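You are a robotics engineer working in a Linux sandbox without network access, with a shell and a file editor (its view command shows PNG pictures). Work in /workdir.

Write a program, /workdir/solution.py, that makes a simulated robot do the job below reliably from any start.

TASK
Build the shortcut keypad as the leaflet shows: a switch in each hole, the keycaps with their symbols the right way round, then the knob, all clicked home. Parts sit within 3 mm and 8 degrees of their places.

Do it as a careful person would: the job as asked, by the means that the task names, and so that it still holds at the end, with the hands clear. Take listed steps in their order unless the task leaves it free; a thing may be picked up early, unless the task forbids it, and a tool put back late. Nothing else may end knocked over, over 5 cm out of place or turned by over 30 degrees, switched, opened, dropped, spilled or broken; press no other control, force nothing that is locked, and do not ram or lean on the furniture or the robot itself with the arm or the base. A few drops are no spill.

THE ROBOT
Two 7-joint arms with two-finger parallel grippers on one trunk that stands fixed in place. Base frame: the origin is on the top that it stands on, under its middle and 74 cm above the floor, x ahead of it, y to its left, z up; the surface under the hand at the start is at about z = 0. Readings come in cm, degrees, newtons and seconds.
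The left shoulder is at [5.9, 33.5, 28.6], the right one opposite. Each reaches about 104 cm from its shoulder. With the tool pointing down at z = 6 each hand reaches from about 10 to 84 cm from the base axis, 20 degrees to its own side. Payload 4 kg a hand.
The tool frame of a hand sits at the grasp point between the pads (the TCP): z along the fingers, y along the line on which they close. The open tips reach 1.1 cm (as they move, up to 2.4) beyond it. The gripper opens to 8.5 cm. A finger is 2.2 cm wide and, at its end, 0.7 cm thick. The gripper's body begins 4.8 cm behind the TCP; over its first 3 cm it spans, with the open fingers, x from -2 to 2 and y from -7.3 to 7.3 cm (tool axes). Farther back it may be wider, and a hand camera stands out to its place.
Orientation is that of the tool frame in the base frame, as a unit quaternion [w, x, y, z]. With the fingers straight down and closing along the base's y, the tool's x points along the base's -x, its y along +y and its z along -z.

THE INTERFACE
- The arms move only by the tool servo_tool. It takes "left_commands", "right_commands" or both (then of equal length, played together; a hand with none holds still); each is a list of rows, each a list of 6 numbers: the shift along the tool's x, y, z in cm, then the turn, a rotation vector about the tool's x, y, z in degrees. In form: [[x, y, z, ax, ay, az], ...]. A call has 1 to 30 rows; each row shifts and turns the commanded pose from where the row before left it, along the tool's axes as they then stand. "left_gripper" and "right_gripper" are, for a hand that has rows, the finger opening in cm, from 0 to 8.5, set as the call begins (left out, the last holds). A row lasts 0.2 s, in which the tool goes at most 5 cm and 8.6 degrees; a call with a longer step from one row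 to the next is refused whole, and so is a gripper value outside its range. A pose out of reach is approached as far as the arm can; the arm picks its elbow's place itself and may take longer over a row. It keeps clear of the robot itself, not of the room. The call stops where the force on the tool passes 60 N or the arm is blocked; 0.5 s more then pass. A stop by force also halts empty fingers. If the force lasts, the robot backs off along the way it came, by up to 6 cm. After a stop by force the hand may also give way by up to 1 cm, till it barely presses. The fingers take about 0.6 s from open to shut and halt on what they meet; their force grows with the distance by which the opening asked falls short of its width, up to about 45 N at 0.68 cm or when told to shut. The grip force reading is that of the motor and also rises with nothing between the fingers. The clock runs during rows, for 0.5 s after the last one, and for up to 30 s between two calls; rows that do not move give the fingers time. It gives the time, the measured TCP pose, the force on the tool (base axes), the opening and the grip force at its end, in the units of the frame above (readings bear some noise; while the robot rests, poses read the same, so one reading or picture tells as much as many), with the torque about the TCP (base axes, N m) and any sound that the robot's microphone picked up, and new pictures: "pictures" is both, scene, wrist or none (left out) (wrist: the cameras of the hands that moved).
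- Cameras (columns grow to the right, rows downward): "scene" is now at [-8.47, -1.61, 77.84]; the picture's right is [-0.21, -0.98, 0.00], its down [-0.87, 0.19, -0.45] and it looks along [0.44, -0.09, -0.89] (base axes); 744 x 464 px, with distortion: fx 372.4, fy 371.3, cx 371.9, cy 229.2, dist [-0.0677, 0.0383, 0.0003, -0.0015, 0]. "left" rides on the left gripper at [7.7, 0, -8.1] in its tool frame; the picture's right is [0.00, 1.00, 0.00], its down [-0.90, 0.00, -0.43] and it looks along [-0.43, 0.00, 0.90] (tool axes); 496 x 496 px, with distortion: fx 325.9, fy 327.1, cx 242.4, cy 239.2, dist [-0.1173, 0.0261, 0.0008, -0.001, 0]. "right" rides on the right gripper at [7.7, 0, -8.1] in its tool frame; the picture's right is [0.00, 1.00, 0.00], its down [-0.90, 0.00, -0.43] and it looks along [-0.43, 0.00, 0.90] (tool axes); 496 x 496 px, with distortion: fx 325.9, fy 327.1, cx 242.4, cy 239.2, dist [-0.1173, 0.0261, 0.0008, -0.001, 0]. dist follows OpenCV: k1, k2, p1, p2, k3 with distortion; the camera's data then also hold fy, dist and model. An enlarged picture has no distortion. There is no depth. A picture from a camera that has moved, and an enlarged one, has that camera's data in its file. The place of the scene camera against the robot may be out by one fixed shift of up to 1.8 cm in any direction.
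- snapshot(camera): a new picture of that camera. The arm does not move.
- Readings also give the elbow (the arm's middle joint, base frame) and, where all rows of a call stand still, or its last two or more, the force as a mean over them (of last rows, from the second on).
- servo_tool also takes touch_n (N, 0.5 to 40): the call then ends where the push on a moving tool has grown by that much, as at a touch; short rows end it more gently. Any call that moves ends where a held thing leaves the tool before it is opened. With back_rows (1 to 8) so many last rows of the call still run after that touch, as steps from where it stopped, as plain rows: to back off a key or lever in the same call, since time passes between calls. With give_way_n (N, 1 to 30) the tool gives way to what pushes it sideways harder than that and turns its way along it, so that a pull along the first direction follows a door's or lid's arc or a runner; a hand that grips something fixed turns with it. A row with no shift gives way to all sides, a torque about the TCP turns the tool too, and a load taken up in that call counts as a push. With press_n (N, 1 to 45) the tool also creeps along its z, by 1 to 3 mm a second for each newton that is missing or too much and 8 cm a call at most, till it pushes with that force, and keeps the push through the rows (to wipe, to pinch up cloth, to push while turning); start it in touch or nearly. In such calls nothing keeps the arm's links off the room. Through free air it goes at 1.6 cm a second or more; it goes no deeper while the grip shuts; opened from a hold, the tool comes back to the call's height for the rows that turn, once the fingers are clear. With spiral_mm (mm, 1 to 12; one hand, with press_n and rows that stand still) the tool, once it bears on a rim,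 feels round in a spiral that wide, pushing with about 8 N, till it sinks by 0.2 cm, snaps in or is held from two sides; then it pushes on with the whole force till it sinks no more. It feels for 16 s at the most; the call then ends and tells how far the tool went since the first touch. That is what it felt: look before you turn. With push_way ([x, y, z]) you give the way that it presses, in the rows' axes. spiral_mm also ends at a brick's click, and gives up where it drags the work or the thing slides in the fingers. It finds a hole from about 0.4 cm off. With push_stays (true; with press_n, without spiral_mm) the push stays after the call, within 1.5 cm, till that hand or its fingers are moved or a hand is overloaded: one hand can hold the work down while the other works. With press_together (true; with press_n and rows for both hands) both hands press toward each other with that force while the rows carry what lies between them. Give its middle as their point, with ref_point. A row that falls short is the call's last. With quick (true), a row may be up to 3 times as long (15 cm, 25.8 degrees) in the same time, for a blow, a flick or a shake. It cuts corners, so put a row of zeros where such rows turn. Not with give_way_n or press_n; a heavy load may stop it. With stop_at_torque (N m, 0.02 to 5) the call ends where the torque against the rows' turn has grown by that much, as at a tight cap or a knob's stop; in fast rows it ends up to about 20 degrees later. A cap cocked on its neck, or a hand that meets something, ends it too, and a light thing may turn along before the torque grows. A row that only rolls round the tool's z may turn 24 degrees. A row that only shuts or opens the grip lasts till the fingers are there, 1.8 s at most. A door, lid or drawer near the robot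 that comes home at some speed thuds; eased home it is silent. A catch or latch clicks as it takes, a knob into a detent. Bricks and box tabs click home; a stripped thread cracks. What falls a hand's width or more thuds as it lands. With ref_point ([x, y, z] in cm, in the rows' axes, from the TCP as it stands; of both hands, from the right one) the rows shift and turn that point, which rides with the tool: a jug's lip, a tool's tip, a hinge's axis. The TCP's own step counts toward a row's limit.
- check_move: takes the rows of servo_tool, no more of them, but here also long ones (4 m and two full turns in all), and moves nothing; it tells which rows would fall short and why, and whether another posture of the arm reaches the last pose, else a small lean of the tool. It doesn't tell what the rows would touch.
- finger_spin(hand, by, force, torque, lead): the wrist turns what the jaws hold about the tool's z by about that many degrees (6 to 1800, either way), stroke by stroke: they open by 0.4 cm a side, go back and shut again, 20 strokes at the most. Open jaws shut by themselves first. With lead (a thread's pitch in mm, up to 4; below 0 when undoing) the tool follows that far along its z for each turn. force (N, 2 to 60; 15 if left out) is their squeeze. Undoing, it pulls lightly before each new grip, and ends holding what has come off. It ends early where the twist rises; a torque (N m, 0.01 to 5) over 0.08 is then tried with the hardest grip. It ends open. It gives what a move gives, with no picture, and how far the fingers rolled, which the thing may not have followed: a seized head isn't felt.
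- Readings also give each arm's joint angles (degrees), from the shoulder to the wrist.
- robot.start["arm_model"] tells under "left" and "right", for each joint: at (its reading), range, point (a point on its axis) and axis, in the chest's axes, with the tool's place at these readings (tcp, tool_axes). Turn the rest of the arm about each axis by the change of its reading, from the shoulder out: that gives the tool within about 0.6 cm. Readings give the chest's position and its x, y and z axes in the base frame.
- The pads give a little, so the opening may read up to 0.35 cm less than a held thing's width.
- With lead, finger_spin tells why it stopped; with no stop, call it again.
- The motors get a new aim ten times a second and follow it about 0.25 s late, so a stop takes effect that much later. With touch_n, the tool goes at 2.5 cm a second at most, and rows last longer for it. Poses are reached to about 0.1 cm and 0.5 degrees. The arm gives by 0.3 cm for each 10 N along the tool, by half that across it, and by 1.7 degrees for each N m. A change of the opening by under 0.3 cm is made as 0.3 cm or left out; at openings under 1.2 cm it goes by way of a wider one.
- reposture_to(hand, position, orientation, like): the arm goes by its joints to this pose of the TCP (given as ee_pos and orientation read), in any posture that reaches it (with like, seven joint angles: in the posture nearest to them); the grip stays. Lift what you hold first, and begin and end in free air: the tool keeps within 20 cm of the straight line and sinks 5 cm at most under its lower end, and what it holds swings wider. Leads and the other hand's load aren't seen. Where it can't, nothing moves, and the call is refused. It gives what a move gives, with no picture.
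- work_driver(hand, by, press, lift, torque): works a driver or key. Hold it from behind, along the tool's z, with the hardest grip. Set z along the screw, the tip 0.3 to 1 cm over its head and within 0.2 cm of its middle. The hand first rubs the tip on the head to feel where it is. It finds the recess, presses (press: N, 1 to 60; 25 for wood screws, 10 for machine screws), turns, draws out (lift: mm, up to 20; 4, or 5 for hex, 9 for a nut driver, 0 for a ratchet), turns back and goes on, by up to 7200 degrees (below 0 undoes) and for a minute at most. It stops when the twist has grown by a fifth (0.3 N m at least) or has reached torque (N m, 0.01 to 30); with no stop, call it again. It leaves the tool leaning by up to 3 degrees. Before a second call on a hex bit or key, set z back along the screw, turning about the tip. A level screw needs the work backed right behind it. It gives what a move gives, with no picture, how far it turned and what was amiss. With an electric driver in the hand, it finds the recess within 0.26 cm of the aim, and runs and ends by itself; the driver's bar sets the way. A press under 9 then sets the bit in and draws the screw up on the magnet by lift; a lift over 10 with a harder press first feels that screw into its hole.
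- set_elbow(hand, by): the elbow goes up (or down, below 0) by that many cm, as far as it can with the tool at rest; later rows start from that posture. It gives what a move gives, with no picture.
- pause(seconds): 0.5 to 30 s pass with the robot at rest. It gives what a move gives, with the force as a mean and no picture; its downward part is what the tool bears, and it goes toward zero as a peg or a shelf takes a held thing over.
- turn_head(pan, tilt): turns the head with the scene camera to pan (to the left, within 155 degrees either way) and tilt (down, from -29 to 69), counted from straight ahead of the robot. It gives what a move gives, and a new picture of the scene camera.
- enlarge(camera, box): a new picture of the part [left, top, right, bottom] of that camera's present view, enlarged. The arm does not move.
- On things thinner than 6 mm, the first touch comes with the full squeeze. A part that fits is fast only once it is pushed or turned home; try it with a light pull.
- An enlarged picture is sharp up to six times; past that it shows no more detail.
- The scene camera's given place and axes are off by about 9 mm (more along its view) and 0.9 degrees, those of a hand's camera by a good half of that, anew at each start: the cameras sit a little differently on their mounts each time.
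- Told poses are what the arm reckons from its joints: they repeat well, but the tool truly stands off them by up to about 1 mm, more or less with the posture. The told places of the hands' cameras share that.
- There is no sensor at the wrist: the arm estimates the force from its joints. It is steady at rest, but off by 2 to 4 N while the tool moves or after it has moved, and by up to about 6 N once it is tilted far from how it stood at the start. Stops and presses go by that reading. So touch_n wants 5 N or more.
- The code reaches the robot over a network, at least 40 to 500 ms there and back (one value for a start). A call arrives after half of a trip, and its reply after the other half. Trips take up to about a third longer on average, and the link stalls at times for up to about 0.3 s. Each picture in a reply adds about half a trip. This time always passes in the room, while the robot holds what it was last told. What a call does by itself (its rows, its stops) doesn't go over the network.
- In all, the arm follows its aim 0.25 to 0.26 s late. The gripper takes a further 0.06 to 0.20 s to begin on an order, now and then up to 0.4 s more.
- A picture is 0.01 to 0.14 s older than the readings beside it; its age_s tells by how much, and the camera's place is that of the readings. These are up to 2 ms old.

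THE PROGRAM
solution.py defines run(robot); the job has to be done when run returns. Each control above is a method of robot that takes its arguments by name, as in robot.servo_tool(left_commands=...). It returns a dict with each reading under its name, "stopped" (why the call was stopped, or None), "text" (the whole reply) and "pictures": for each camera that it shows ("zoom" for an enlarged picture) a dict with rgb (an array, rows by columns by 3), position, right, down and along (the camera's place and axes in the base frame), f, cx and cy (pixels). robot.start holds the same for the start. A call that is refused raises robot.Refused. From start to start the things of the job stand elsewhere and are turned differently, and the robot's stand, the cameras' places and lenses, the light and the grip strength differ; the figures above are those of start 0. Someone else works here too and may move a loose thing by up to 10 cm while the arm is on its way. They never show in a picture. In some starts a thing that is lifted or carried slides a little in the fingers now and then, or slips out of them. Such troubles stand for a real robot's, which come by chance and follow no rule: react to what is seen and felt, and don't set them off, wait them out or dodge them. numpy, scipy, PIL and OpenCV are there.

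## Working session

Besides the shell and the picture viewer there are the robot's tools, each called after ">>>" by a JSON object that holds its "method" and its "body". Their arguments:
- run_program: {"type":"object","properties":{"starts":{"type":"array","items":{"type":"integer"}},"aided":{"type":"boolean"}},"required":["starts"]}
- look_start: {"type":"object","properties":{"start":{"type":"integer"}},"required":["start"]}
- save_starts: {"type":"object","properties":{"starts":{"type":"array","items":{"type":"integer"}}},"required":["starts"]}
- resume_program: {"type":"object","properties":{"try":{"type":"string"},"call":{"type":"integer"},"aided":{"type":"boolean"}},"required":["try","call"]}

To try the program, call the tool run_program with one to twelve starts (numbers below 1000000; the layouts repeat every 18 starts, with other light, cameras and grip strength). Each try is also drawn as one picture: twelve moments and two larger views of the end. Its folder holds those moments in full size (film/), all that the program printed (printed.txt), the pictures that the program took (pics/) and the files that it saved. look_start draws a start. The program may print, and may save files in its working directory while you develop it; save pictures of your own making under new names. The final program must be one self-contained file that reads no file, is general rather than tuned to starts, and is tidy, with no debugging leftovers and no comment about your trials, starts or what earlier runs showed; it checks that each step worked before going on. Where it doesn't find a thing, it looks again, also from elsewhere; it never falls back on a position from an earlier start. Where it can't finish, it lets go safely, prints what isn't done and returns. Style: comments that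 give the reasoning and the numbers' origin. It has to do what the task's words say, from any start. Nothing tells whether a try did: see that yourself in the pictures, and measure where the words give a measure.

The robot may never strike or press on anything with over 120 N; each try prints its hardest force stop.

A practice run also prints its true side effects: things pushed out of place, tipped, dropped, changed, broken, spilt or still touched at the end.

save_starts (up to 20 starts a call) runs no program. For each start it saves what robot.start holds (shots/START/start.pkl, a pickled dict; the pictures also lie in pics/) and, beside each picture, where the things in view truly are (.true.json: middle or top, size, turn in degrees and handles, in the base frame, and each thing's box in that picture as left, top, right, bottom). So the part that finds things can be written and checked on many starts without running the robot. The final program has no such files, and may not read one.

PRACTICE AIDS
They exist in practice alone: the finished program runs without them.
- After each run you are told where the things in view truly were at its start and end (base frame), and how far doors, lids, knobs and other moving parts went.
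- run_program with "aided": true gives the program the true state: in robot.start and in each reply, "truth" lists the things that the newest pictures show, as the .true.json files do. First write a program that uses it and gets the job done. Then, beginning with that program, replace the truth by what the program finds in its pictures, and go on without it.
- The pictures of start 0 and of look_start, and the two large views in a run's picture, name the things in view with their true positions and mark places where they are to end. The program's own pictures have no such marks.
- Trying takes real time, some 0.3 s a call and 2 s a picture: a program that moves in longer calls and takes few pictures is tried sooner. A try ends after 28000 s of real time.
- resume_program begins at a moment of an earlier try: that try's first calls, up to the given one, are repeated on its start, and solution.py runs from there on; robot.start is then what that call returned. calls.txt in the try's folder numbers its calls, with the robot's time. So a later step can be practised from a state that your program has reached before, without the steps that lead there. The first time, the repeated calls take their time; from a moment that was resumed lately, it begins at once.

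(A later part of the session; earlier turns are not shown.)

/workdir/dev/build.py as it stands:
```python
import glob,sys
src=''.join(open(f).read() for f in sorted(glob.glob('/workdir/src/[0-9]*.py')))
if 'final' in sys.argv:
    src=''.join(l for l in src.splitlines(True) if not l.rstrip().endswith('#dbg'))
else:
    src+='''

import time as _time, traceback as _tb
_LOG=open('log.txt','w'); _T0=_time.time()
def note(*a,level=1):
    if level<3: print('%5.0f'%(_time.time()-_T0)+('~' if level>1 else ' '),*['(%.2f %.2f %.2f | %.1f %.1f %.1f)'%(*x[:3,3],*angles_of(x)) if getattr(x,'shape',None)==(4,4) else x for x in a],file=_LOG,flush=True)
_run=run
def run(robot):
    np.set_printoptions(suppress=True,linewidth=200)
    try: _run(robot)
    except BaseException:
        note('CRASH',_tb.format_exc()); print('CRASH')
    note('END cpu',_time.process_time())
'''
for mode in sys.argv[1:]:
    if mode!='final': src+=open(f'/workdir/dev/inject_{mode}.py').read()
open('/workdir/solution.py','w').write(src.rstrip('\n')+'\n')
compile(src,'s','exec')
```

```bash
cd /workdir && sed -n 281,540p src/60_build.py; cat src/90_run.py; cat dev/ed.py
```

```text
    @staticmethod
    def pinch(plan):
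        """The part may turn to a narrower side, so the fingers close by stages. Gives the tool's pose."""
        arm = plan.arm
        arm.sink(7, briskly=arm.pose[2, 3] - plan.grip[2, 3] - 2.0)
        arm.settle(plan.grip, 0.08)
        if arm.sink(6, slowly=arm.pose[2, 3] - plan.grip[2, 3]):
            arm.shift((0, 0, 0.1))
        for width in np.arange(plan.pinch, 1.0, -0.3):
            arm.squeeze(width)
            if arm.gap > arm.asked + 0.22:
                break
        return arm.pose

    def measure_held(self, arm):
        """Where the part truly is in the fingers; it may have slid since it was gripped."""
        kind, held = arm.load
        if not arm.holding:
            raise Trouble(f"the {kind.name} has slipped out")
        view = arm.view(enlarged=True)

        def fitted_from(pitch):
            # The pads keep the part in their middle, but it can swing and slide between them.
            swung = frame((0, 0, 2), pitch=pitch) @ frame((0, -held[1, 3], -2)) @ held
            pose = slide_onto_edges(view, kind.shape, arm.pose @ swung, 0.6)
            # What is left of the camera's error, up to 0.16 cm, is common to part and fingers.
            aside = (inverse(arm.pose) @ pose)[1, 3]
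            view.blockers = [(finger_shape(arm.gap), arm.pose @ frame((0, aside, 0)))]
            return fit_edges(view, kind.shape, pose, (0.3, 0.3, 0.3, 5, 10, 5), (8, 5, 2.5))

        pose, support = fitted_from(0)
        note("  held", (inverse(arm.pose) @ pose)[:3, 3].round(3), angles_of(frame(pitch=180) @ inverse(arm.pose) @ pose).round(1), "moved", (inverse(arm.pose) @ pose - held)[:3, 3].round(2), round(support, 2), arm.gap)  #dbg
        if support < 0.7:
            pose, support = max(map(fitted_from, range(-30, 31, 10)), key=lambda fit: fit[1])
            note("  held, wide", (inverse(arm.pose) @ pose)[:3, 3].round(3), angles_of(frame(pitch=180) @ inverse(arm.pose) @ pose).round(1), round(support, 2))  #dbg
        if support < 0.6:
            raise Trouble(f"the {kind.name} is not to be made out in the fingers")
        arm.load = kind, inverse(arm.pose) @ pose
        return arm.load[1]

    def set_down(self, arm, release):
        """Lowers the part till it or a fingertip touches the bench, and lets go."""
        kind, held = arm.load
        self.go(arm, raised(release, CARRY))
        arm.sink(7, briskly=CARRY - 1.0, slowly=1.6)
        left_there = arm.holding
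        middle = apply(arm.pose @ held, (0, 0, kind.height / 2))
        self.let_go(arm)
        self.astray = not left_there
        # It may topple as the fingers open, so it is looked at from straight above.
        self.travel(arm, tool_pose((*middle[:2], 9), yaw_of(arm.pose)))
        self.take_stock(arm.view(), middle, 6, kind, expected=True)

    def put_aside(self, arm):
        kind, held = arm.load
        arm.move_near(raised(arm.pose, max(CARRY + 2.6 - arm.pose[2, 3], 0)))
        spots = sorted(self.free_spots(), key=lambda spot: np.linalg.norm(spot - arm.pose[:2, 3]))
        for spot, turn in itertools.product(spots, (0, 90, -90, 180)):
            release = set_down_pose(kind, held, spot, yaw_of(arm.pose) + turn, angles_of(arm.pose)[1] - 180)
            if (self.awkwardness(arm, release, Part(kind, None, 0)) < np.inf
                    and self.way_to(arm, raised(release, CARRY), 3.0, [arm.station(release)])):
                return self.set_down(arm, release)
        raise Stuck(f"there is no place to put the {kind.name} down")

    def let_go(self, arm, rise=6.0):
        """Opens by only 0.3 cm a side, as a key may be next to the fingers, and goes up."""
        arm.set_gap(min(max(arm.gap, 1.4) + 0.65, 8.5))
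        arm.load = None
        arm.move_near(raised(arm.pose, rise))

    # Joining

    def line_up(self, arm, place):
        """Measures part and keypad from one posture; gives the tool's pose with the part home."""
        for _ in range(3):
            kind, held = arm.load[0], self.measure_held(arm)
            if self.refit_keypad(arm) is None:
                raise Trouble("the keypad is not where it was")
            on_keypad = inverse(self.keypad) @ arm.pose @ held
            # The fingers close across the rows, and the part is squared up with the keypad.
            yaw = yaw_of(on_keypad) - wrap(yaw_of(inverse(self.keypad) @ arm.pose), 180)
            yaw -= wrap(yaw, 360 / kind.symmetry)
            home = self.keypad @ frame((*place, kind.seat), yaw) @ inverse(held)
            tips = (inverse(held) @ frame((0, 0, fingertip(0))))[:3, 3]
            if (not kind.grip_range[0] < tips[2] < kind.grip_range[1] or tilt_of(home) < 173
                    or np.abs(tips[:2]).max() > 0.6
                    or abs(wrap(yaw_of(inverse(self.keypad) @ home), 180)) > 10):
                raise Trouble(f"the {kind.name} sits badly in the fingers")
            if apart(home, arm.pose) < 1.5 and abs(turn_between(home, arm.pose)[2]) < 15:
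                return home
            self.go(arm, raised(home, CARRY - PLATE_HEIGHT - kind.seat))
        raise Trouble("the keypad does not stay in its place")

    def insert(self, arm, place):
        """Lowers the part into its hole or onto its post as far as the catch, and lets go."""
        kind = arm.load[0]
        lead_in = kind.meets - kind.seat
        arm.clicked = False
        for _ in range(3):
            home = self.line_up(arm, place)

            def proud():
                return arm.pose[2, 3] - home[2, 3]

            arm.move_near(raised(home, proud()))
            if arm.sink(10, briskly=proud() - lead_in - 0.25):
                raise Trouble(f"something is in the way of the {kind.name}")
            arm.settle(home, 0.04)
            note("  hover", (arm.pose - home)[:3, 3].round(2), turn_between(home, arm.pose).round(1))  #dbg
            arm.sink(7, slowly=lead_in + 0.8)
            note("  touch", (arm.pose - home)[:3, 3].round(2), turn_between(home, arm.pose).round(1), arm.reading("force"))  #dbg
            if proud() > ENTERED and not arm.clicked:
                arm.feel_round()
                note("  felt", (arm.pose - home)[:3, 3].round(2), arm.clicked, arm.gap)  #dbg
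            if proud() < ENTERED or arm.clicked:
                return self.let_go(arm, 3.2)
            arm.move_near(raised(arm.pose, 1.2))
        raise Trouble(f"the {kind.name} does not go in")

    def press(self, arm, kind, place):
        """Pushes the part past its catch with the shut fingertips; the grip alone would slip."""
        top = self.keypad @ frame((*place, kind.seat + kind.height + fingertip(0)))
        top = tool_pose(top[:3, 3], yaw_of(arm.pose))
        arm.move_near(raised(top, arm.pose[2, 3] - top[2, 3]), gap=0.0)
        arm.set_gap(0.0)
        if arm.sink(10, briskly=arm.pose[2, 3] - top[2, 3] - 0.6):
            raise Trouble(f"the {kind.name} stands too high")
        arm.clicked = False
        for force in (22, 32, 40):      # push fits of this size take 13 to 30 N
            if not arm.clicked:
                arm.sink(force, slowly=2.4)
                note("  pressed", force, arm.clicked, (arm.pose - top)[:3, 3].round(2), arm.reading("force"), arm.gap)  #dbg
        proud = arm.pose[2, 3] - top[2, 3]
        arm.move_near(raised(arm.pose, 3))
        return arm.clicked or abs(proud) < ENTERED

    def sits(self, part, place):
        """Whether the part is upright at that place of the keypad, the right way round."""
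        pose = inverse(self.keypad) @ part.pose
        return (np.linalg.norm(pose[:2, 3] - place) < 0.25 and pose[2, 3] < part.kind.seat + 0.45
                and tilt_of(pose) < 8 and abs(wrap(yaw_of(pose), 360 / part.kind.symmetry)) < 8)

    def shows_in_place(self, view, kind, place):
        view = copy.copy(view)
        view.blockers = view.blockers + [(keypad_shape(self.fitted), self.keypad)]
        part = refine(view, Part(kind, self.keypad @ frame((*place, kind.seat + 0.1)), 1.0), UPRIGHT)
        note("  home?", kind.name, ((inverse(self.keypad) @ part.pose)[:3, 3] - (*place, kind.seat)).round(2), round(yaw_of(inverse(self.keypad) @ part.pose), 1), part.dbg)  #dbg
        return part.score > 0.7 and self.sits(part, place)

    def sweep(self, stray):
        """Pushes a part that stands in the alley between the rows off an end of the plate.

        The shut fingertips are 1.5 cm thick. 1.4 cm over the plate, the alley is 1.7 cm wide.
        """
        x, y, _ = apply(inverse(self.keypad), stray.middle)
        ends = (1, -1) if x > 0 else (-1, 1)
        for end, arm, turn in itertools.product(ends if abs(y) < 0.8 else (), self.arms, (0, 180)):
            start, stop = (tool_pose((at, 0, 1.4 + fingertip(0)), turn) for at in (x - 2.8 * end, 6.6 * end))
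            over = raised(self.keypad @ start, 3)
            if (self.headroom(arm, [over, self.keypad @ stop], 0.0) > 0 and self.way_to(
                    arm, over, 0.0, [arm.station(self.keypad @ pose) for pose in (start, stop)])):
                self.go(arm, over, 0.0)
                self.refit_keypad(arm)
                arm.settle(self.keypad @ start, 0.04)
                arm.sink(6, briskly=2.2, slowly=0.8)
                arm.creep(end * self.keypad[:3, 0], 10, briskly=apart(start, stop))
                note("  swept", (inverse(self.keypad) @ arm.pose)[:3, 3].round(2), arm.reading("force"))  #dbg
                arm.move_near(raised(arm.pose, 6))
                self.take_stock(arm.view(), arm.pose[:3, 3], 9, stray.kind)
                return

    def finish(self, kind, place):
        """Looks for the part on the keypad. At its place it is pressed home, which does the
        step; from anywhere else it is taken off."""
        pressed = False
        for arm, view in self.keypad_views():
            in_place = not pressed and self.shows_in_place(view, kind, place)
            stray = None if in_place else find_stray(view, kind, self.keypad, self.fitted)
            if in_place or (stray and not pressed and self.sits(stray, place)):
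                if self.press(arm, kind, place):
                    return True
                pressed = True
            elif stray:
                note("STRAY", stray.pose, round(stray.score, 2))  #dbg
                self.loose = [other for other in self.loose if np.linalg.norm(other.middle - stray.middle) > 1.5]
                plan = self.choose(self.arms, [stray], place, [self.plans_to_pinch])
                if plan is None:
                    self.sweep(stray)
                else:
                    self.pick(plan)
                    self.set_down(plan.arm, plan.release)
                    return False
        self.astray = False
        return False

    def fit(self, kind, place):
        """One go at a step; gives whether it is done."""
        if not self.astray:
            plan = self.approach(kind, place)
            self.pick(plan)
            if plan.home:
                self.go(plan.arm, raised(plan.release, CARRY - PLATE_HEIGHT - kind.seat))
                self.insert(plan.arm, place)
            else:
                self.set_down(plan.arm, plan.release)
        return self.astray and self.finish(kind, place)

    def recover(self, kind):
        """Empties the working hand, and looks at what lies under it."""
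        arm = self.working
        if arm is None:
            return
        if arm.load is not None and arm.holding:
            return self.put_aside(arm)
        self.let_go(arm)
        self.take_stock(arm.view(), arm.pose[:3, 3], 12, kind)

    def do_step(self, kind, place):
        last = None
        for _ in range(20):     # a part that has fallen on its head takes four goes
            try:
                if last is not None:
                    self.recover(kind)
                    last = None
                if self.fit(kind, place):
                    self.fitted.append((kind, place))
                    self.astray = False
                    return
            except Trouble as trouble:
                note("TROUBLE", repr(trouble))  #dbg
                last = trouble
        raise Stuck(f"the {kind.name} could not be fitted")

    def build(self):
        self.prepare()
        for kind, place in STEPS:
            note("=== step", len(self.fitted), kind.name)  #dbg
            self.do_step(kind, place)

    def withdraw(self):
        """Leaves the hands empty and clear, whatever state the job is in."""
        arm = self.working
        if arm is None:
            return
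        if arm.load and arm.holding:
            with contextlib.suppress(Trouble, Stuck):
                self.put_aside(arm)
        with contextlib.suppress(Trouble):
            if arm.load and arm.holding:
                arm.sink(7, briskly=arm.pose[2, 3])
            self.let_go(arm)
        with contextlib.suppress(Trouble):
            self.park()




def run(robot):
    builder = Builder(robot)
    try:
        builder.build()
    except (Trouble, Stuck, robot.Refused) as trouble:
        left = [f"{kind.name} {number}" if kind is SWITCH else kind.name
                for number, (kind, _) in enumerate(STEPS, 1) if number > len(builder.fitted)]
        print(f"Stopped because {trouble}. Not fitted: {', '.join(left)}.")
    finally:
        builder.withdraw()
def sub(p,old,new,n=1):
    s=open(p).read(); assert s.count(old)>=1,(p,old); open(p,'w').write(s.replace(old,new) if n==0 else s.replace(old,new,n))
def between(p,a,b,new):
    s=open(p).read(); i=s.index(a); j=s.index(b,i) if b else len(s); open(p,'w').write(s[:i]+new+s[j:])
```

```bash
cd /workdir && python dev/build.py wedge && tail -20 solution.py | head -3
```

```text
# practice only: each late cap is once put on its side into the alley
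_insert=Builder.insert; _done=set()
```

>>> {"method": "run_program", "body": {"starts": [15,10], "aided": true}}

```text
start 15: the program ran to its end; ended at 1632 s after 1128 calls; force stops 0; side effects: none; picture: runs/025_start15/film.png
truly, at the start (base frame, cm): shortcut keypad middle [50.0, -5.0, 1.5], turned 77.0 degrees; key mechanism middle [19.2, 1.6, 0.8], turned 81.0 degrees; key mechanism middle [26.2, -26.3, 0.8], turned -4.0 degrees; key mechanism middle [32.9, -2.9, 0.8], turned -31.0 degrees; key mechanism middle [41.8, 6.1, 0.8], turned -102.0 degrees; key mechanism middle [19.3, 5.8, 0.8], turned 104.0 degrees; key mechanism middle [30.8, 3.4, 0.8], turned -103.0 degrees; key mechanism middle [40.9, -18.8, 0.8], turned -124.0 degrees; key mechanism middle [22.7, -8.0, 0.8], turned 40.0 degrees; key mechanism middle [41.2, 16.8, 0.8], turned -173.0 degrees; red keycap middle [78.8, 3.0, 0.6], turned 77.0 degrees; green keycap middle [68.2, -18.9, 0.6], turned -39.0 degrees; yellow keycap middle [51.0, 14.0, 0.6], turned -172.0 degrees; black keycap middle [53.3, -18.0, 0.6], turned -20.0 degrees; blue keycap middle [61.9, -4.8, 0.6], turned -26.0 degrees; white keycap middle [66.3, 7.5, 0.6], turned -70.0 degrees
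truly, at the end (base frame, cm): shortcut keypad middle [49.4, -5.0, 1.5], turned 74.0 degrees; key mechanism middle [49.0, 0.0, 1.9], turned 74.0 degrees; key mechanism middle [51.7, -3.2, 1.9], turned -16.0 degrees; key mechanism middle [49.7, -10.1, 1.9], turned 74.0 degrees; key mechanism middle [46.4, -9.2, 1.9], turned -106.0 degrees; red keycap middle [46.4, -9.2, 2.9], turned 74.0 degrees; green keycap middle [47.1, -6.9, 2.9], turned 75.0 degrees; yellow keycap middle [47.7, -4.6, 2.9], turned -106.0 degrees; black keycap middle [48.4, -2.3, 2.9], turned -16.0 degrees; blue keycap middle [49.0, 0.0, 2.9], turned 75.0 degrees; white keycap middle [49.7, -10.1, 2.9], turned 74.0 degrees; orange keycap middle [50.4, -7.8, 2.9], turned 74.0 degrees; purple keycap middle [51.0, -5.5, 2.9], turned -106.0 degrees; teal keycap middle [51.7, -3.2, 2.9], turned 74.0 degrees; volume knob middle [52.4, -0.4, 2.8], turned -61.0 degrees; keypad leaflet middle [51.2, 30.7, 13.3], turned -3.0 degrees

start 10: the program ran to its end; ended at 2553 s after 1546 calls; force stops 0; side effects: none; picture: runs/025_start10/film.png
truly, at the start (base frame, cm): shortcut keypad middle [47.5, -12.5, 1.5], turned 75.0 degrees; key mechanism middle [56.5, -17.2, 0.8], turned -67.0 degrees; key mechanism middle [56.3, -2.3, 0.8], turned 38.0 degrees; key mechanism middle [26.4, -6.2, 0.8], turned -122.0 degrees; key mechanism middle [42.2, 1.2, 0.8], turned 2.0 degrees; key mechanism middle [37.3, -19.5, 0.8], turned 42.0 degrees; key mechanism middle [44.2, 9.8, 0.8], turned 87.0 degrees; key mechanism middle [34.9, 1.8, 0.8], turned 72.0 degrees; key mechanism middle [23.8, -18.2, 0.8], turned -148.0 degrees; key mechanism middle [31.0, 5.3, 0.8], turned -65.0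 degrees; red keycap middle [65.0, -11.3, 0.6], turned 31.0 degrees; green keycap middle [65.1, -15.4, 0.6], turned -135.0 degrees; yellow keycap middle [64.1, 8.8, 0.6], turned -81.0 degrees; black keycap middle [61.1, 4.6, 0.6], turned 142.0 degrees; blue keycap middle [61.7, -6.9, 0.6], turned -3.0 degrees; white keycap middle [71.8, 1.8, 0.6], turned -85.0 degrees
truly, at the end (base frame, cm): shortcut keypad middle [45.7, -16.4, 1.5], turned 74.0 degrees; key mechanism middle [46.1, -21.5, 1.9], turned -106.0 degrees; key mechanism middle [45.4, -11.3, 1.9], turned 74.0 degrees; key mechanism middle [42.8, -20.6, 1.9], turned 74.0 degrees; key mechanism middle [43.4, -18.3, 1.9], turned 74.0 degrees; key mechanism middle [48.0, -14.6, 1.9], turned -106.0 degrees; red keycap middle [42.8, -20.6, 2.9], turned -16.0 degrees; green keycap middle [43.4, -18.3, 2.9], turned 74.0 degrees; yellow keycap middle [44.1, -15.9, 2.9], turned -106.0 degrees; black keycap middle [44.7, -13.6, 2.9], turned 164.0 degrees; blue keycap middle [45.4, -11.3, 2.9], turned 74.0 degrees; white keycap middle [46.1, -21.5, 2.9], turned -106.0 degrees; orange keycap middle [46.7, -19.2, 2.9], turned 74.0 degrees; purple keycap middle [47.4, -16.9, 2.9], turned -106.0 degrees; teal keycap middle [48.0, -14.6, 2.9], turned 75.0 degrees; volume knob middle [48.8, -11.8, 2.8], turned 20.0 degrees
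```

```bash
cd /workdir; for r in runs/025_start15 runs/025_start10; do echo $r; grep -E "INJECT|TROUBLE|STRAY|swept|wide elbow|STOP|no plan|CRASH|keypad found|^ *[0-9]+ +plan.*(pinch|aside)|=== step 1[4-8]" $r/log.txt | cut -c1-190; done
```

```text
runs/025_start15
  614    no plan by plans_home 0 0
  616  plan left red keycap (78.72 2.97 0.00 | 76.5 -0.0 -0.0) grip (78.32 3.06 2.70 | 166.5 -156.0 0.0) to (40.62 -1.84 2.71 | 164.8 -156.0 0.0) aside 97 barred 0
  622    no plan by plans_home 0 0
  624  plan left red keycap (78.84 2.90 0.00 | 76.5 -0.0 0.0) grip (78.45 3.00 2.71 | 166.5 -156.0 0.0) to (40.62 -1.84 2.71 | 164.8 -156.0 0.0) aside 97 barred 0
  932  === step 14 white keycap
  982  INJECT wedge white keycap [-2. 48.]
  986  TROUBLE Trouble('injected')
 1002  STRAY (49.65 -6.93 2.01 | 174.3 34.7 6.0) 0.69
 1019  plan left white keycap (49.65 -6.93 2.01 | 174.3 34.7 6.0) grip (49.90 -6.90 4.71 | 180.0 180.0 0.0) to (41.23 -1.39 3.31 | -105.2 180.0 0.0) pinch 1.88 1288 barred 0
 1103  === step 15 orange keycap
 1107     wide elbow [15.88, 53.6, 64.0] 5.6
 1170  === step 16 purple keycap
 1209  INJECT wedge purple keycap [-3.6 48. ]
 1212  TROUBLE Trouble('injected')
 1269  STRAY (49.56 -6.87 2.35 | 162.1 101.1 15.7) 0.6
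 1276    no plan by plans_to_pinch 0 0
 1310    swept [-6.61  0.03  3.78] [-0.3, -0.6, 0.1]
 1318     wide elbow [15.61, 52.79, 64.5] 5.1
 1341    no plan by plans_home 0 0
 1342  plan right purple keycap (45.62 -16.43 0.99 | 162.5 97.4 -1.6) grip (43.84 -15.86 2.48 | 162.3 -130.0 0.0) to (51.53 -17.37 1.99 | 164.7 140.0 0.0) aside 169 barred 0
 1347    no plan by plans_home 0 0
 1348  plan right purple keycap (45.57 -16.50 0.91 | 160.6 95.7 0.8) grip (43.80 -15.88 2.43 | 160.7 -130.0 0.0) to (45.53 -17.37 1.96 | 164.7 140.0 0.0) aside 163 barred 0
 1442  === step 17 teal keycap
 1500  INJECT wedge teal keycap [-0.5 48. ]
 1503  TROUBLE Trouble('injected')
 1526  STRAY (50.11 -4.99 2.72 | 146.9 113.9 77.1) 0.61
 1531    no plan by plans_to_pinch 0 0
 1540     wide elbow [16.09, -53.79, 63.8] 5.8
 1566    swept [-6.57  0.05  3.77] [0.6, 1.1, -1.5]
 1575     wide elbow [15.51, 52.79, 64.51] 5.1
 1600     wide elbow [29.69, -52.19, 57.6] 11.0
 1603     wide elbow [16.2, -54.52, 63.3] 6.3
 1628    no plan by plans_home 0 0
 1630  plan left teal keycap (45.77 -15.36 1.00 | 85.4 -178.9 81.9) grip (43.91 -15.25 2.52 | 176.5 -130.0 0.0) to (38.45 -6.40 2.00 | -105.8 140.0 0.0) aside 244 barred 0
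 1638    no plan by plans_home 0 0
 1644  plan left teal keycap (45.72 -15.47 0.94 | 175.4 95.7 0.5) grip (43.85 -15.32 2.46 | 175.5 -130.0 0.0) to (38.44 -6.42 1.96 | -105.8 140.0 0.0) aside 289 barred 2
 1742  === step 18 knob
 1826     wide elbow [15.6, 53.1, 64.3] 5.3
runs/025_start10
 1027  === step 14 white keycap
 1027    no plan by plans_home 0 0
 1030  plan left white keycap (71.69 1.88 0.00 | 94.1 0.0 -0.0) grip (71.54 1.87 2.64 | -175.9 -168.0 0.0) to (35.52 -15.47 2.64 | 164.3 -168.0 0.0) aside 71 barred 0
 1037    no plan by plans_home 0 0
 1039  plan left white keycap (71.76 1.92 0.01 | 95.3 -0.0 0.0) grip (71.60 1.90 2.64 | -174.7 -168.0 0.0) to (38.52 -9.47 2.64 | 164.3 -168.0 0.0) aside 74 barred 0
 1117  INJECT wedge white keycap [-2. 48.]
 1120  TROUBLE Trouble('injected')
 1193  STRAY (47.58 -14.77 2.45 | 138.5 40.7 -0.4) 0.83
 1224  plan left white keycap (47.58 -14.77 2.45 | 138.5 40.7 -0.4) grip (47.71 -14.91 5.12 | 135.0 180.0 0.0) to (32.52 -10.10 3.26 | 74.4 180.0 0.0) pinch 1.89 1286 barred 5
 1319  === step 15 orange keycap
 1386  === step 16 purple keycap
 1390     wide elbow [15.7, 52.59, 64.6] 5.0
 1432  INJECT wedge purple keycap [-3.6 48. ]
 1436  TROUBLE Trouble('injected')
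 1460     wide elbow [15.79, -53.9, 63.81] 5.8
 1490     wide elbow [28.2, -55.8, 56.18] 12.9
 1493     wide elbow [16.6, -55.4, 62.59] 7.1
 1583     wide elbow [15.79, -53.88, 63.81] 5.8
 1595     wide elbow [16.2, 54.3, 63.4] 6.3
 1598     wide elbow [12.6, -52.2, 65.41] 5.2
 1612     wide elbow [16.01, -53.6, 63.88] 5.7
 1632     wide elbow [15.39, 53.1, 64.3] 5.4
 1636     wide elbow [18.81, -58.0, 60.0] 6.5
 1642     wide elbow [12.11, -51.6, 65.9] 4.7
 1650     wide elbow [18.52, -57.99, 60.11] 10.0
 1653     wide elbow [17.41, -56.39, 61.69] 7.9
 1657     wide elbow [2.29, -53.8, 65.02] 5.3
 1664     wide elbow [34.09, -53.2, 52.5] 4.5
 1670     wide elbow [15.69, -53.5, 64.0] 5.6
 1688     wide elbow [16.2, 54.58, 63.29] 6.4
 1692     wide elbow [-2.39, -50.6, 65.91] 4.5
 1700  TROUBLE Trouble('the purple keycap is not to be found')
 1722     wide elbow [15.79, -53.6, 64.01] 5.6
 1753  STRAY (46.84 -16.08 2.47 | 152.0 101.0 70.2) 0.63
 1761    no plan by plans_to_pinch 0 0
 1769     wide elbow [27.89, -55.79, 56.41] 12.8
 1772     wide elbow [16.81, -55.29, 62.61] 7.0
 1798    swept [-6.66  0.01  3.64] [2.9, 3.2, -0.5]
 1807     wide elbow [15.81, 53.5, 63.99] 5.7
 1831    no plan by plans_home 0 0
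 1832  plan left purple keycap (43.58 -23.14 0.99 | 176.9 97.8 0.3) grip (41.71 -23.04 2.51 | 176.9 -130.0 0.0) to (36.10 -13.97 1.99 | -105.6 140.0 0.0) aside 199 barred 0
 1838    no plan by plans_home 0 0
 1839  plan left purple keycap (43.44 -23.13 0.95 | 174.7 95.7 0.6) grip (41.57 -22.96 2.47 | 174.7 -130.0 0.0) to (57.09 -10.99 1.96 | -105.6 140.0 0.0) aside 202 barred 0
 1954  === step 17 teal keycap
 1960     wide elbow [15.89, 53.3, 64.09] 5.6
 2003  INJECT wedge teal keycap [-0.5 48. ]
 2007  TROUBLE Trouble('injected')
 2036     wide elbow [16.0, -54.22, 63.51] 6.1
 2068  STRAY (47.38 -13.40 2.50 | -15.6 -95.3 20.5) 0.6
 2075    no plan by plans_to_pinch 0 0
 2083     wide elbow [27.62, -55.38, 56.89] 12.2
 2086     wide elbow [16.61, -55.08, 62.8] 6.8
 2111    swept [-6.66 -0.01  3.66] [-0.1, 2.6, -0.6]
 2121     wide elbow [15.89, 53.29, 64.09] 5.5
 2223     wide elbow [15.7, -53.19, 64.19] 5.5
 2236     wide elbow [16.19, 54.2, 63.5] 6.2
 2240     wide elbow [12.7, -51.5, 65.8] 4.8
 2253     wide elbow [15.8, -53.9, 63.8] 5.9
 2271     wide elbow [15.91, 53.19, 64.1] 5.5
 2275     wide elbow [19.08, -58.0, 59.79] 6.7
 2281     wide elbow [12.49, -51.61, 65.8] 4.8
 2289     wide elbow [20.71, -58.48, 58.72] 11.4
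 2292     wide elbow [17.52, -56.2, 61.8] 7.9
 2296     wide elbow [2.31, -54.51, 64.59] 5.7
 2302     wide elbow [34.09, -53.0, 52.71] 4.4
 2309     wide elbow [15.6, -52.89, 64.4] 5.2
 2325     wide elbow [15.58, 53.81, 63.9] 5.8
 2328     wide elbow [-2.41, -50.48, 65.98] 4.4
 2335  TROUBLE Trouble('the teal keycap is not to be found')
 2350    keypad found (45.49 -16.73 1.60 | 74.4 0.0 0.0)
 2354  STRAY (44.65 -21.43 2.45 | -138.2 154.4 -85.8) 0.71
 2360    no plan by plans_to_pinch 0 0
 2370     wide elbow [15.7, -53.41, 64.09] 5.6
 2390    swept [-6.61  0.06  3.83] [3.6, 1.7, -0.1]
 2402     wide elbow [15.6, 53.91, 63.89] 5.9
 2421     wide elbow [38.9, -50.7, 47.99] 18.3
 2429  STRAY (42.24 -27.29 0.85 | -126.8 169.4 -84.6) 0.92
 2436  plan right teal keycap (42.24 -27.29 0.85 | -126.8 169.4 -84.6) grip (41.69 -27.02 2.53 | -120.0 180.0 0.0) to (38.68 -3.52 2.63 | -105.5 180.0 0.0) pinch 1.52 919 barred 0
 2437     wide elbow [36.1, -56.8, 45.8] 19.3
 2472    no plan by plans_home 0 0
 2476  plan right teal keycap (39.26 -3.71 0.97 | 165.4 97.3 0.0) grip (37.45 -3.24 2.49 | 165.4 -130.0 0.0) to (56.24 -17.06 1.98 | 74.5 140.0 0.0) aside 312 barred 1
 2483    no plan by plans_home 0 0
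 2488  plan right teal keycap (39.17 -3.75 0.97 | 164.8 94.8 0.2) grip (37.36 -3.26 2.50 | 164.8 -130.0 0.0) to (56.24 -17.04 1.95 | 74.5 140.0 0.0) aside 312 barred 1
 2512     wide elbow [35.0, -55.41, 49.19] 8.5
 2578  === step 18 knob
 2637     wide elbow [15.57, -53.21, 64.3] 5.3
```

View /workdir/runs/025_start10/film.png

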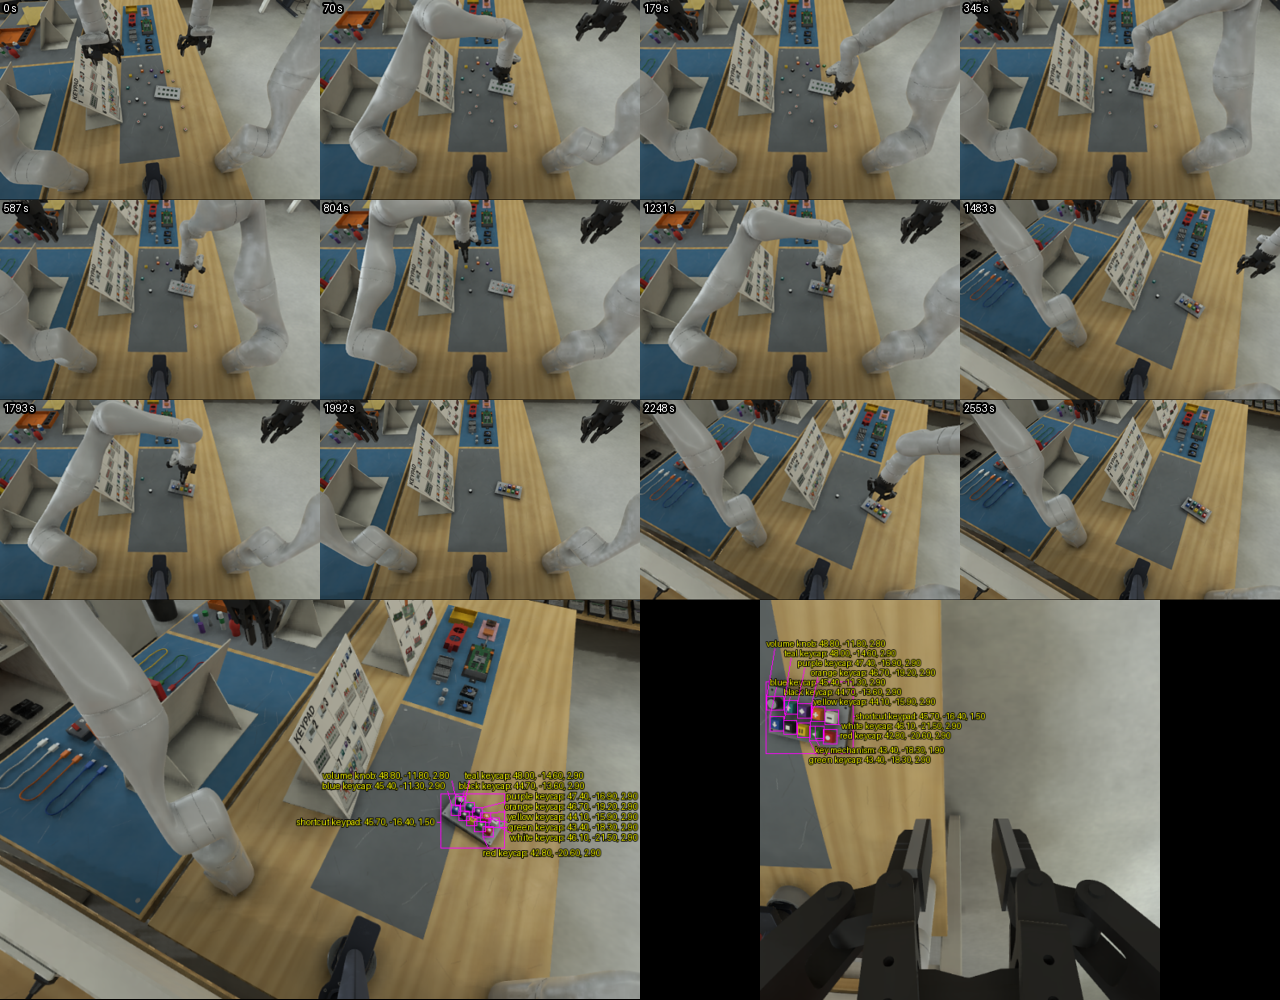

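```bash
cd /workdir && sed -n 1,310p src/30_vision.py
```

```text
# ----------------------------------------------------------------------------------- vision

class Camera:
    """One of the robot's cameras, with what has been learnt about it."""

    def __init__(self, robot, name):
        self.robot, self.name = robot, name
        self.mount = np.eye(4)      # its true pose in its told frame
        self.zero = 0.0             # the told height at which the bench truly lies
        self.tint = np.ones(3)      # its colour cast
        self.white = 255.0          # the level at which it shows a white top

    def view(self):
        return View(self.robot.snapshot(camera=self.name)["pictures"][self.name], self)

    def close_up(self, guide, point, radius):
        """An enlarged view of the place where a plain one, the guide, shows that point."""
        share = np.clip(2 * radius / guide.pixel_size(point) / guide.size[1], 1 / 6, 1)
        size = (share * guide.size).astype(int)
        corner = np.clip(guide.project(point) - size / 2, 0, guide.size - size).astype(int)
        reply = self.robot.enlarge(camera=self.name, box=[*corner.tolist(), *(corner + size).tolist()])
        return View(reply["pictures"]["zoom"], self)


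class View:
    """A picture with its camera. blockers are the bodies that are known to be in the way."""

    def __init__(self, picture, camera, blockers=()):
        self.picture = picture
        self.tint, self.white = camera.tint.astype(np.float32), camera.white
        self.image = np.asarray(picture["rgb"], np.float32) / self.tint
        self.size = np.array(self.image.shape[1::-1])
        self.focal = np.array([picture["f"], picture.get("fy", picture["f"])], float)
        self.centre = np.array([picture["cx"], picture["cy"]], float)
        self.distortion = picture.get("dist")
        self.told = raised(frame(picture["position"]), -camera.zero)
        axes = np.column_stack([picture[axis] for axis in ("right", "down", "along")])
        self.told[:3, :3] = Rotation.from_matrix(axes).as_matrix()
        self.pose = self.told @ camera.mount
        self.eye = self.pose[:3, 3]
        self.blockers = list(blockers)
        self.blurred = {}

    def remounted(self, mount):
        other = copy.copy(self)
        other.pose = self.told @ mount
        other.eye = other.pose[:3, 3]
        return other

    def project(self, points, camera=None):
        local = apply(inverse(self.pose if camera is None else camera), points)
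        # The lens model holds only near the field of view, so what lies far outside is clipped.
        slope = np.clip(local[..., :2] / np.maximum(local[..., 2:], 1e-3), -1.5, 1.5)
        if self.distortion is not None:
            k1, k2, p1, p2, k3 = self.distortion
            x, y = slope[..., 0], slope[..., 1]
            r2 = x * x + y * y
            radial = 1 + r2 * (k1 + r2 * (k2 + r2 * k3))
            slope = np.stack([x * radial + 2 * p1 * x * y + p2 * (r2 + 2 * x * x),
                              y * radial + 2 * p2 * x * y + p1 * (r2 + 2 * y * y)], axis=-1)
        return slope * self.focal + self.centre

    def inside(self, pixels, border=0.0):
        return ((pixels >= border) & (pixels <= self.size - 1 - border)).all(axis=-1)

    def pixel_size(self, point):
        return float(np.linalg.norm(point - self.eye) / self.focal[0])

    def at_height(self, points, height):
        """Where the rays through the points are at that height."""
        rays = points - self.eye
        return self.eye + rays * (height - self.eye[2]) / rays[..., 2:]

    def at_pixels(self, pixels, blur=0.5, smooth=cv2.INTER_LINEAR):
        """Colours at a two-dimensional array of pixel places."""
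        blur = max(0.5, round(2 * blur) / 2)
        if blur not in self.blurred:
            self.blurred[blur] = cv2.GaussianBlur(self.image, (0, 0), blur)
        return cv2.remap(self.blurred[blur], pixels.astype(np.float32), None, smooth,
                         borderMode=cv2.BORDER_REPLICATE)

    def at_grid(self, grid):
        """Colours at a regular grid of points, and which of them are in the picture."""
        pixels = self.project(grid)
        step = np.linalg.norm(grid[0, 1] - grid[0, 0]) / self.pixel_size(grid.mean(axis=(0, 1)))
        return self.at_pixels(pixels, 0.35 * step), self.inside(pixels)


def plane_grid(pose, half_x, half_y, step):
    """Points on the x-y plane of a pose; columns run along x and rows along y."""
    x, y = np.meshgrid(*[np.arange(-round(half / step), round(half / step) + 1) * step
                         for half in (half_x, half_y)])
    return apply(pose, np.dstack([x, y, np.zeros_like(x)]))


def facing(eye, point):
    """A pose at the point whose x-y plane faces the eye."""
    pose = frame(point)
    pose[:3, 2] = unit(point - eye)
    pose[:3, 0] = unit(np.cross(pose[:3, 2], (0.01, 0.02, 1)))
    pose[:3, 1] = np.cross(pose[:3, 2], pose[:3, 0])
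    return pose


def render(bodies, eye, grid):
    """The bodies' colours along the rays through a grid, and which body each ray meets."""
    which, colour, normal, _ = cast(bodies, eye, grid.reshape(-1, 3))
    lit = colour * (0.58 + 0.42 * np.maximum(normal[:, 2:], 0))   # the light comes from above
    return lit.reshape(grid.shape).astype(np.float32), which.reshape(grid.shape[:2])


def likeness(view, shape, pose):
    """The correlation of the picture with the shape drawn at that pose, 1 at best."""
    corners = apply(pose, np.vstack([solid.corners for solid in shape]))
    middle = (corners.min(axis=0) + corners.max(axis=0)) / 2
    radius = np.linalg.norm(corners - middle, axis=1).max()
    grid = plane_grid(facing(view.eye, middle), radius, radius, radius / 45)
    drawn, which = render([(shape, pose), *view.blockers], view.eye, grid)
    seen, visible = view.at_grid(grid)
    use = cv2.erode(((which == 0) & visible).astype(np.uint8), np.ones((3, 3))) > 0
    if use.sum() < 200:
        return 0.0
    return float(np.corrcoef(cv2.GaussianBlur(drawn, (0, 0), 0.6)[use].ravel(),
                             seen[use].ravel())[0, 1])


def visible_edges(view, shape, pose):
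    """Points on the edges that the shape shows (in its frame), with their pixels and the
    directions along the edges in the picture."""
    pixel = view.pixel_size(pose[:3, 3])
    points, directions = edge_points(shape, 3 * pixel)
    world, along = apply(pose, points), directions @ pose[:3, :3].T
    sideways = unit(np.cross(world - view.eye, along)) * pixel
    # Rays to both sides tell whether the point shows as one clean step between two faces.
    probes = np.concatenate([world + k * sideways for k in (-2.4, -0.6, 0.6, 2.4)])
    which, colour, normal, depth = (
        values.reshape(4, len(points), *values.shape[1:])
        for values in cast([(shape, pose), *view.blockers], view.eye, probes))

    def alike(i, j):
        return ((which[i] == which[j]) & (np.abs(colour[i] - colour[j]).sum(axis=1) < 0.05)
                & (np.linalg.norm(normal[i] - normal[j], axis=1) < 0.6))

    behind = (depth - 1) * view.focal[0] * pixel
    own = ((np.abs(behind[1:3]) < 6 * pixel) & (which[1:3] == 0)).any(axis=0)
    use = own & alike(0, 1) & alike(2, 3) & ~alike(1, 2) & ((which <= 0) | (behind > 0.5)).all(axis=0)
    pixels = view.project(world[use])
    return points[use], pixels, unit(view.project(world[use] + 0.01 * along[use]) - pixels)


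def slide_onto_edges(view, shape, pose, half):
    """Shifts a shape sideways, by up to half cm, to where most of its edges meet edges of the
    picture. Steps in brightness count by their ratio, so that shade makes no difference."""
    _, pixels, tangent = visible_edges(view, shape, pose)
    if not len(pixels):
        return pose
    soft = cv2.GaussianBlur(np.log(view.image + 15), (0, 0), 1.5)
    slopes = [cv2.Sobel(soft, -1, *order) / 8 for order in ((1, 0), (0, 1))]
    places = plane_grid(pose, half, half, 2 * view.pixel_size(pose[:3, 3])).reshape(-1, 3)
    trial = (pixels + (view.project(places) - view.project(pose[:3, 3]))[:, None]).astype(np.float32)
    slope_x, slope_y = (cv2.remap(slope, trial, None, cv2.INTER_NEAREST) for slope in slopes)
    across = np.linalg.norm(slope_y * tangent[:, :1] - slope_x * tangent[:, 1:], axis=2)
    best = places[np.minimum(across, 0.05).sum(axis=1).argmax()]
    return shifted(pose, best - pose[:3, 3])


def match_edges(view, shape, pose, reach):
    """Pairs points on the shape's visible edges with the edges of the picture.

    Gives the points (in the shape's frame), the pixels where their edges were found within
    reach pixels, the directions across the edges, and weights that are 0 where none was found.
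    """
    points, pixels, tangent = visible_edges(view, shape, pose)
    inside = view.inside(pixels, reach + 3)
    points, pixels, tangent = points[inside], pixels[inside], tangent[inside]
    if not len(points):
        return points, pixels, pixels, np.zeros(0)
    across = tangent[:, ::-1] * (-1, 1)
    offsets = np.arange(-reach - 1, reach + 1.01, 0.25)
    line = pixels[:, None] + offsets[:, None] * across[:, None]
    profile = sum(view.at_pixels(line + k * tangent[:, None], 0.5, cv2.INTER_CUBIC)
                  for k in (-1, 0, 1)) / 3
    slope = np.linalg.norm(profile[:, 4:] - profile[:, :-4], axis=2)
    before, here, after = slope[:, :-2], slope[:, 1:-1], slope[:, 2:]
    offsets = offsets[3:-3]
    peaks = np.where((here >= before) & (here > after), here, 0)
    best = (np.arange(len(points)), (peaks / (1 + (offsets / reach) ** 2)).argmax(axis=1))
    bend = np.minimum(before[best] - 2 * here[best] + after[best], -1e-6)
    offset = offsets[best[1]] + 0.25 * np.clip((before[best] - after[best]) / (2 * bend), -1, 1)
    weight = np.clip((peaks[best] - 3) / 12, 0, 1)     # the grain makes slopes of about 3 levels
    return points, pixels + offset[:, None] * across, across, weight


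def fit_edges(view, shape, pose, spread, reaches=(4, 2.5, 1.5)):
    """Moves a shape till its edges lie on those of the picture.

    spread is the doubt about the given pose: x, y, z, yaw, pitch, roll in its own frame. Gives
    the new pose and the share of its edges that the picture confirms.
    """
    spread = np.maximum(spread, 1e-4)
    change, support = np.zeros(6), 0.0
    for reach in reaches:
        points, found, across, weight = match_edges(view, shape, pose @ nudge(change), reach)
        if weight.sum() < 8:
            return pose, 0.0

        def misses(trial):
            return ((view.project(apply(pose @ nudge(trial), points)) - found) * across).sum(axis=1)

        for _ in range(4):
            miss = misses(change)
            slopes = np.array([(misses(change + 1e-3 * axis) - miss) / 1e-3 for axis in np.eye(6)])
            trusted = slopes * weight / (1 + (4 * miss / reach) ** 2)
            change = change - np.linalg.solve(trusted @ slopes.T + np.diag(spread ** -2),
                                              trusted @ miss + change / spread ** 2)
        # Edges are found to a pixel, and the shapes are known to 0.02 cm.
        close = np.abs(misses(change)) < max(0.8, 0.025 / view.pixel_size(pose[:3, 3]))
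        support = float(np.mean((weight > 0.15) & close))
    return pose @ nudge(change), support


def local_peaks(values, window, least):
    """The (row, column) of the values that are the greatest in their window, greatest first."""
    tops = (values >= cv2.dilate(values, np.ones((window, window), np.uint8))) & (values > least)
    kept = []
    for peak in np.argwhere(tops)[np.argsort(-values[tops])]:
        if all(np.abs(peak - other).max() > window // 2 for other in kept):
            kept.append(peak)
    return [tuple(peak) for peak in kept]


# -------------------------------------------------------------------------- finding things

def keypad_shape(fitted):
    """The keypad with the parts of the given steps on it."""
    shape = PLATE + [CASE] + PLATE_FITTINGS
    for kind, place in fitted:
        shape = shape + [solid.moved((*place, kind.seat)) for solid in kind.shape]
    return shape


def fit_keypad(view, pose, fitted, spread, reaches=(5, 3, 1.5)):
    """Fits the plate's outline and screws, which stay in sight whatever is on the keypad."""
    with_parts = copy.copy(view)
    with_parts.blockers = view.blockers + [(keypad_shape(fitted)[len(PLATE) + 1:], pose)]
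    return fit_edges(with_parts, PLATE, pose, spread, reaches)


def measure_keypad(view, pose, fitted):
    """The keypad's exact pose, if the view shows it within 0.5 cm of the given one, or None."""
    closely, whole = (0.3, 0.3, 0.1, 2, 0, 0), keypad_shape(fitted)
    # Little of the plate's ends may be in sight, so the holes and keys settle the place along it.
    rough = slide_onto_edges(view, whole, frame((*pose[:2, 3], PLATE_HEIGHT), yaw_of(pose)), 0.5)
    fits = []
    # An end of the plate shows two edges close together, and a fit can lock onto the wrong one.
    for along in (-0.15, 0, 0.15):
        pose, overall = fit_edges(view, whole, rough @ frame((along, 0, 0)), closely)
        fits.append((*fit_keypad(view, pose, fitted, closely, (2.5, 1.5)), overall))
    pose, support, overall = max(fits, key=lambda fit: fit[1] + fit[2])
    note("  keypad fit", pose, round(support, 2), round(overall, 2))  #dbg
    return pose if support > 0.75 and overall > 0.55 else None


def find_keypad(view, around, half, fitted, spread=(1, 1, 0, 5, 0, 0), yaw=None, rises=(0,)):
    """The keypad's pose within half cm of a point at the plate's height, or None.

    If a yaw is given, the keypad has turned less than a quarter turn from it. rises are the
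    errors of that height that are tried.
    """
    step = 0.2
    grid = plane_grid(frame(around), half + 9, half + 9, step)
    top, visible = view.at_grid(grid)
    visible &= render(view.blockers, view.eye, grid)[1] < 0
    visible = cv2.erode(visible.astype(np.uint8), np.ones((5, 5)))
    top = np.log(top + 20)
    slope_x, slope_y = (cv2.Sobel(top, -1, *order) / 8 for order in ((1, 0), (0, 1)))
    best, best_yaw = np.zeros((2, *visible.shape), np.float32)
    for angle in np.arange(-90, 90, 3) + (yaw or 0):
        # Looks for a rectangle of edges with the blank rim of the plate inside it.
        score, turn = 0, frame(yaw=angle)[:2, :2]
        for axis in (0, 1):
            edge = np.linalg.norm(slope_x * turn[0, axis] + slope_y * turn[1, axis], axis=2)
            edge = np.minimum(edge / 0.08, 1).astype(np.float32) * visible
            stencil = np.zeros((91, 91), np.float32)
            run = np.arange(0.3 - PLATE_HALF[1 - axis], PLATE_HALF[1 - axis] - 0.2, step)
            for side, (inset, vote) in itertools.product((-1, 1), ((0, 1), (0.7, -0.7))):
                line = (np.outer(run, turn[:, 1 - axis])
                        + side * (PLATE_HALF[axis] - inset) * turn[:, axis])
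                column, row = np.round(line / step + 45).astype(int).T
                np.add.at(stencil, (row, column), vote / len(run) / 4)
            score = score + cv2.filter2D(edge, -1, stencil, borderType=cv2.BORDER_CONSTANT)
        best_yaw[score > best] = angle
        best = np.maximum(best, score)
    shape, found = keypad_shape(fitted), []
    flips = (0, 180) if yaw is None else (0,)
    for peak, flip, rise in itertools.product(local_peaks(best, 7, 0.15)[:6], flips, rises):
        pose = frame(view.at_height(grid[peak], around[2] + rise), best_yaw[peak] + flip)
        pose = fit_keypad(view, pose, fitted, spread, (7, 4, 2.5, 1.5))[0]
        found.append((likeness(view, shape, pose), pose))
    score, pose = max(found, key=lambda entry: entry[0], default=(0, None))
    note("find_keypad", sorted([round(s, 2) for s, _ in found])[::-1][:4], pose)  #dbg
    return pose if score > 0.5 else None


def white_of(view, keypad):
    """The colour in which the picture would show white, from the grey rim of the plate."""
    rim = [[(x, y, 0) for x in np.arange(-5.5, 5.6, 0.5) for y in (-3.9, 3.3, 3.9)]]
    grey = np.median(view.at_pixels(view.project(apply(keypad, rim)))[0], axis=0)
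    return grey * view.tint / PLATE_GREY
```

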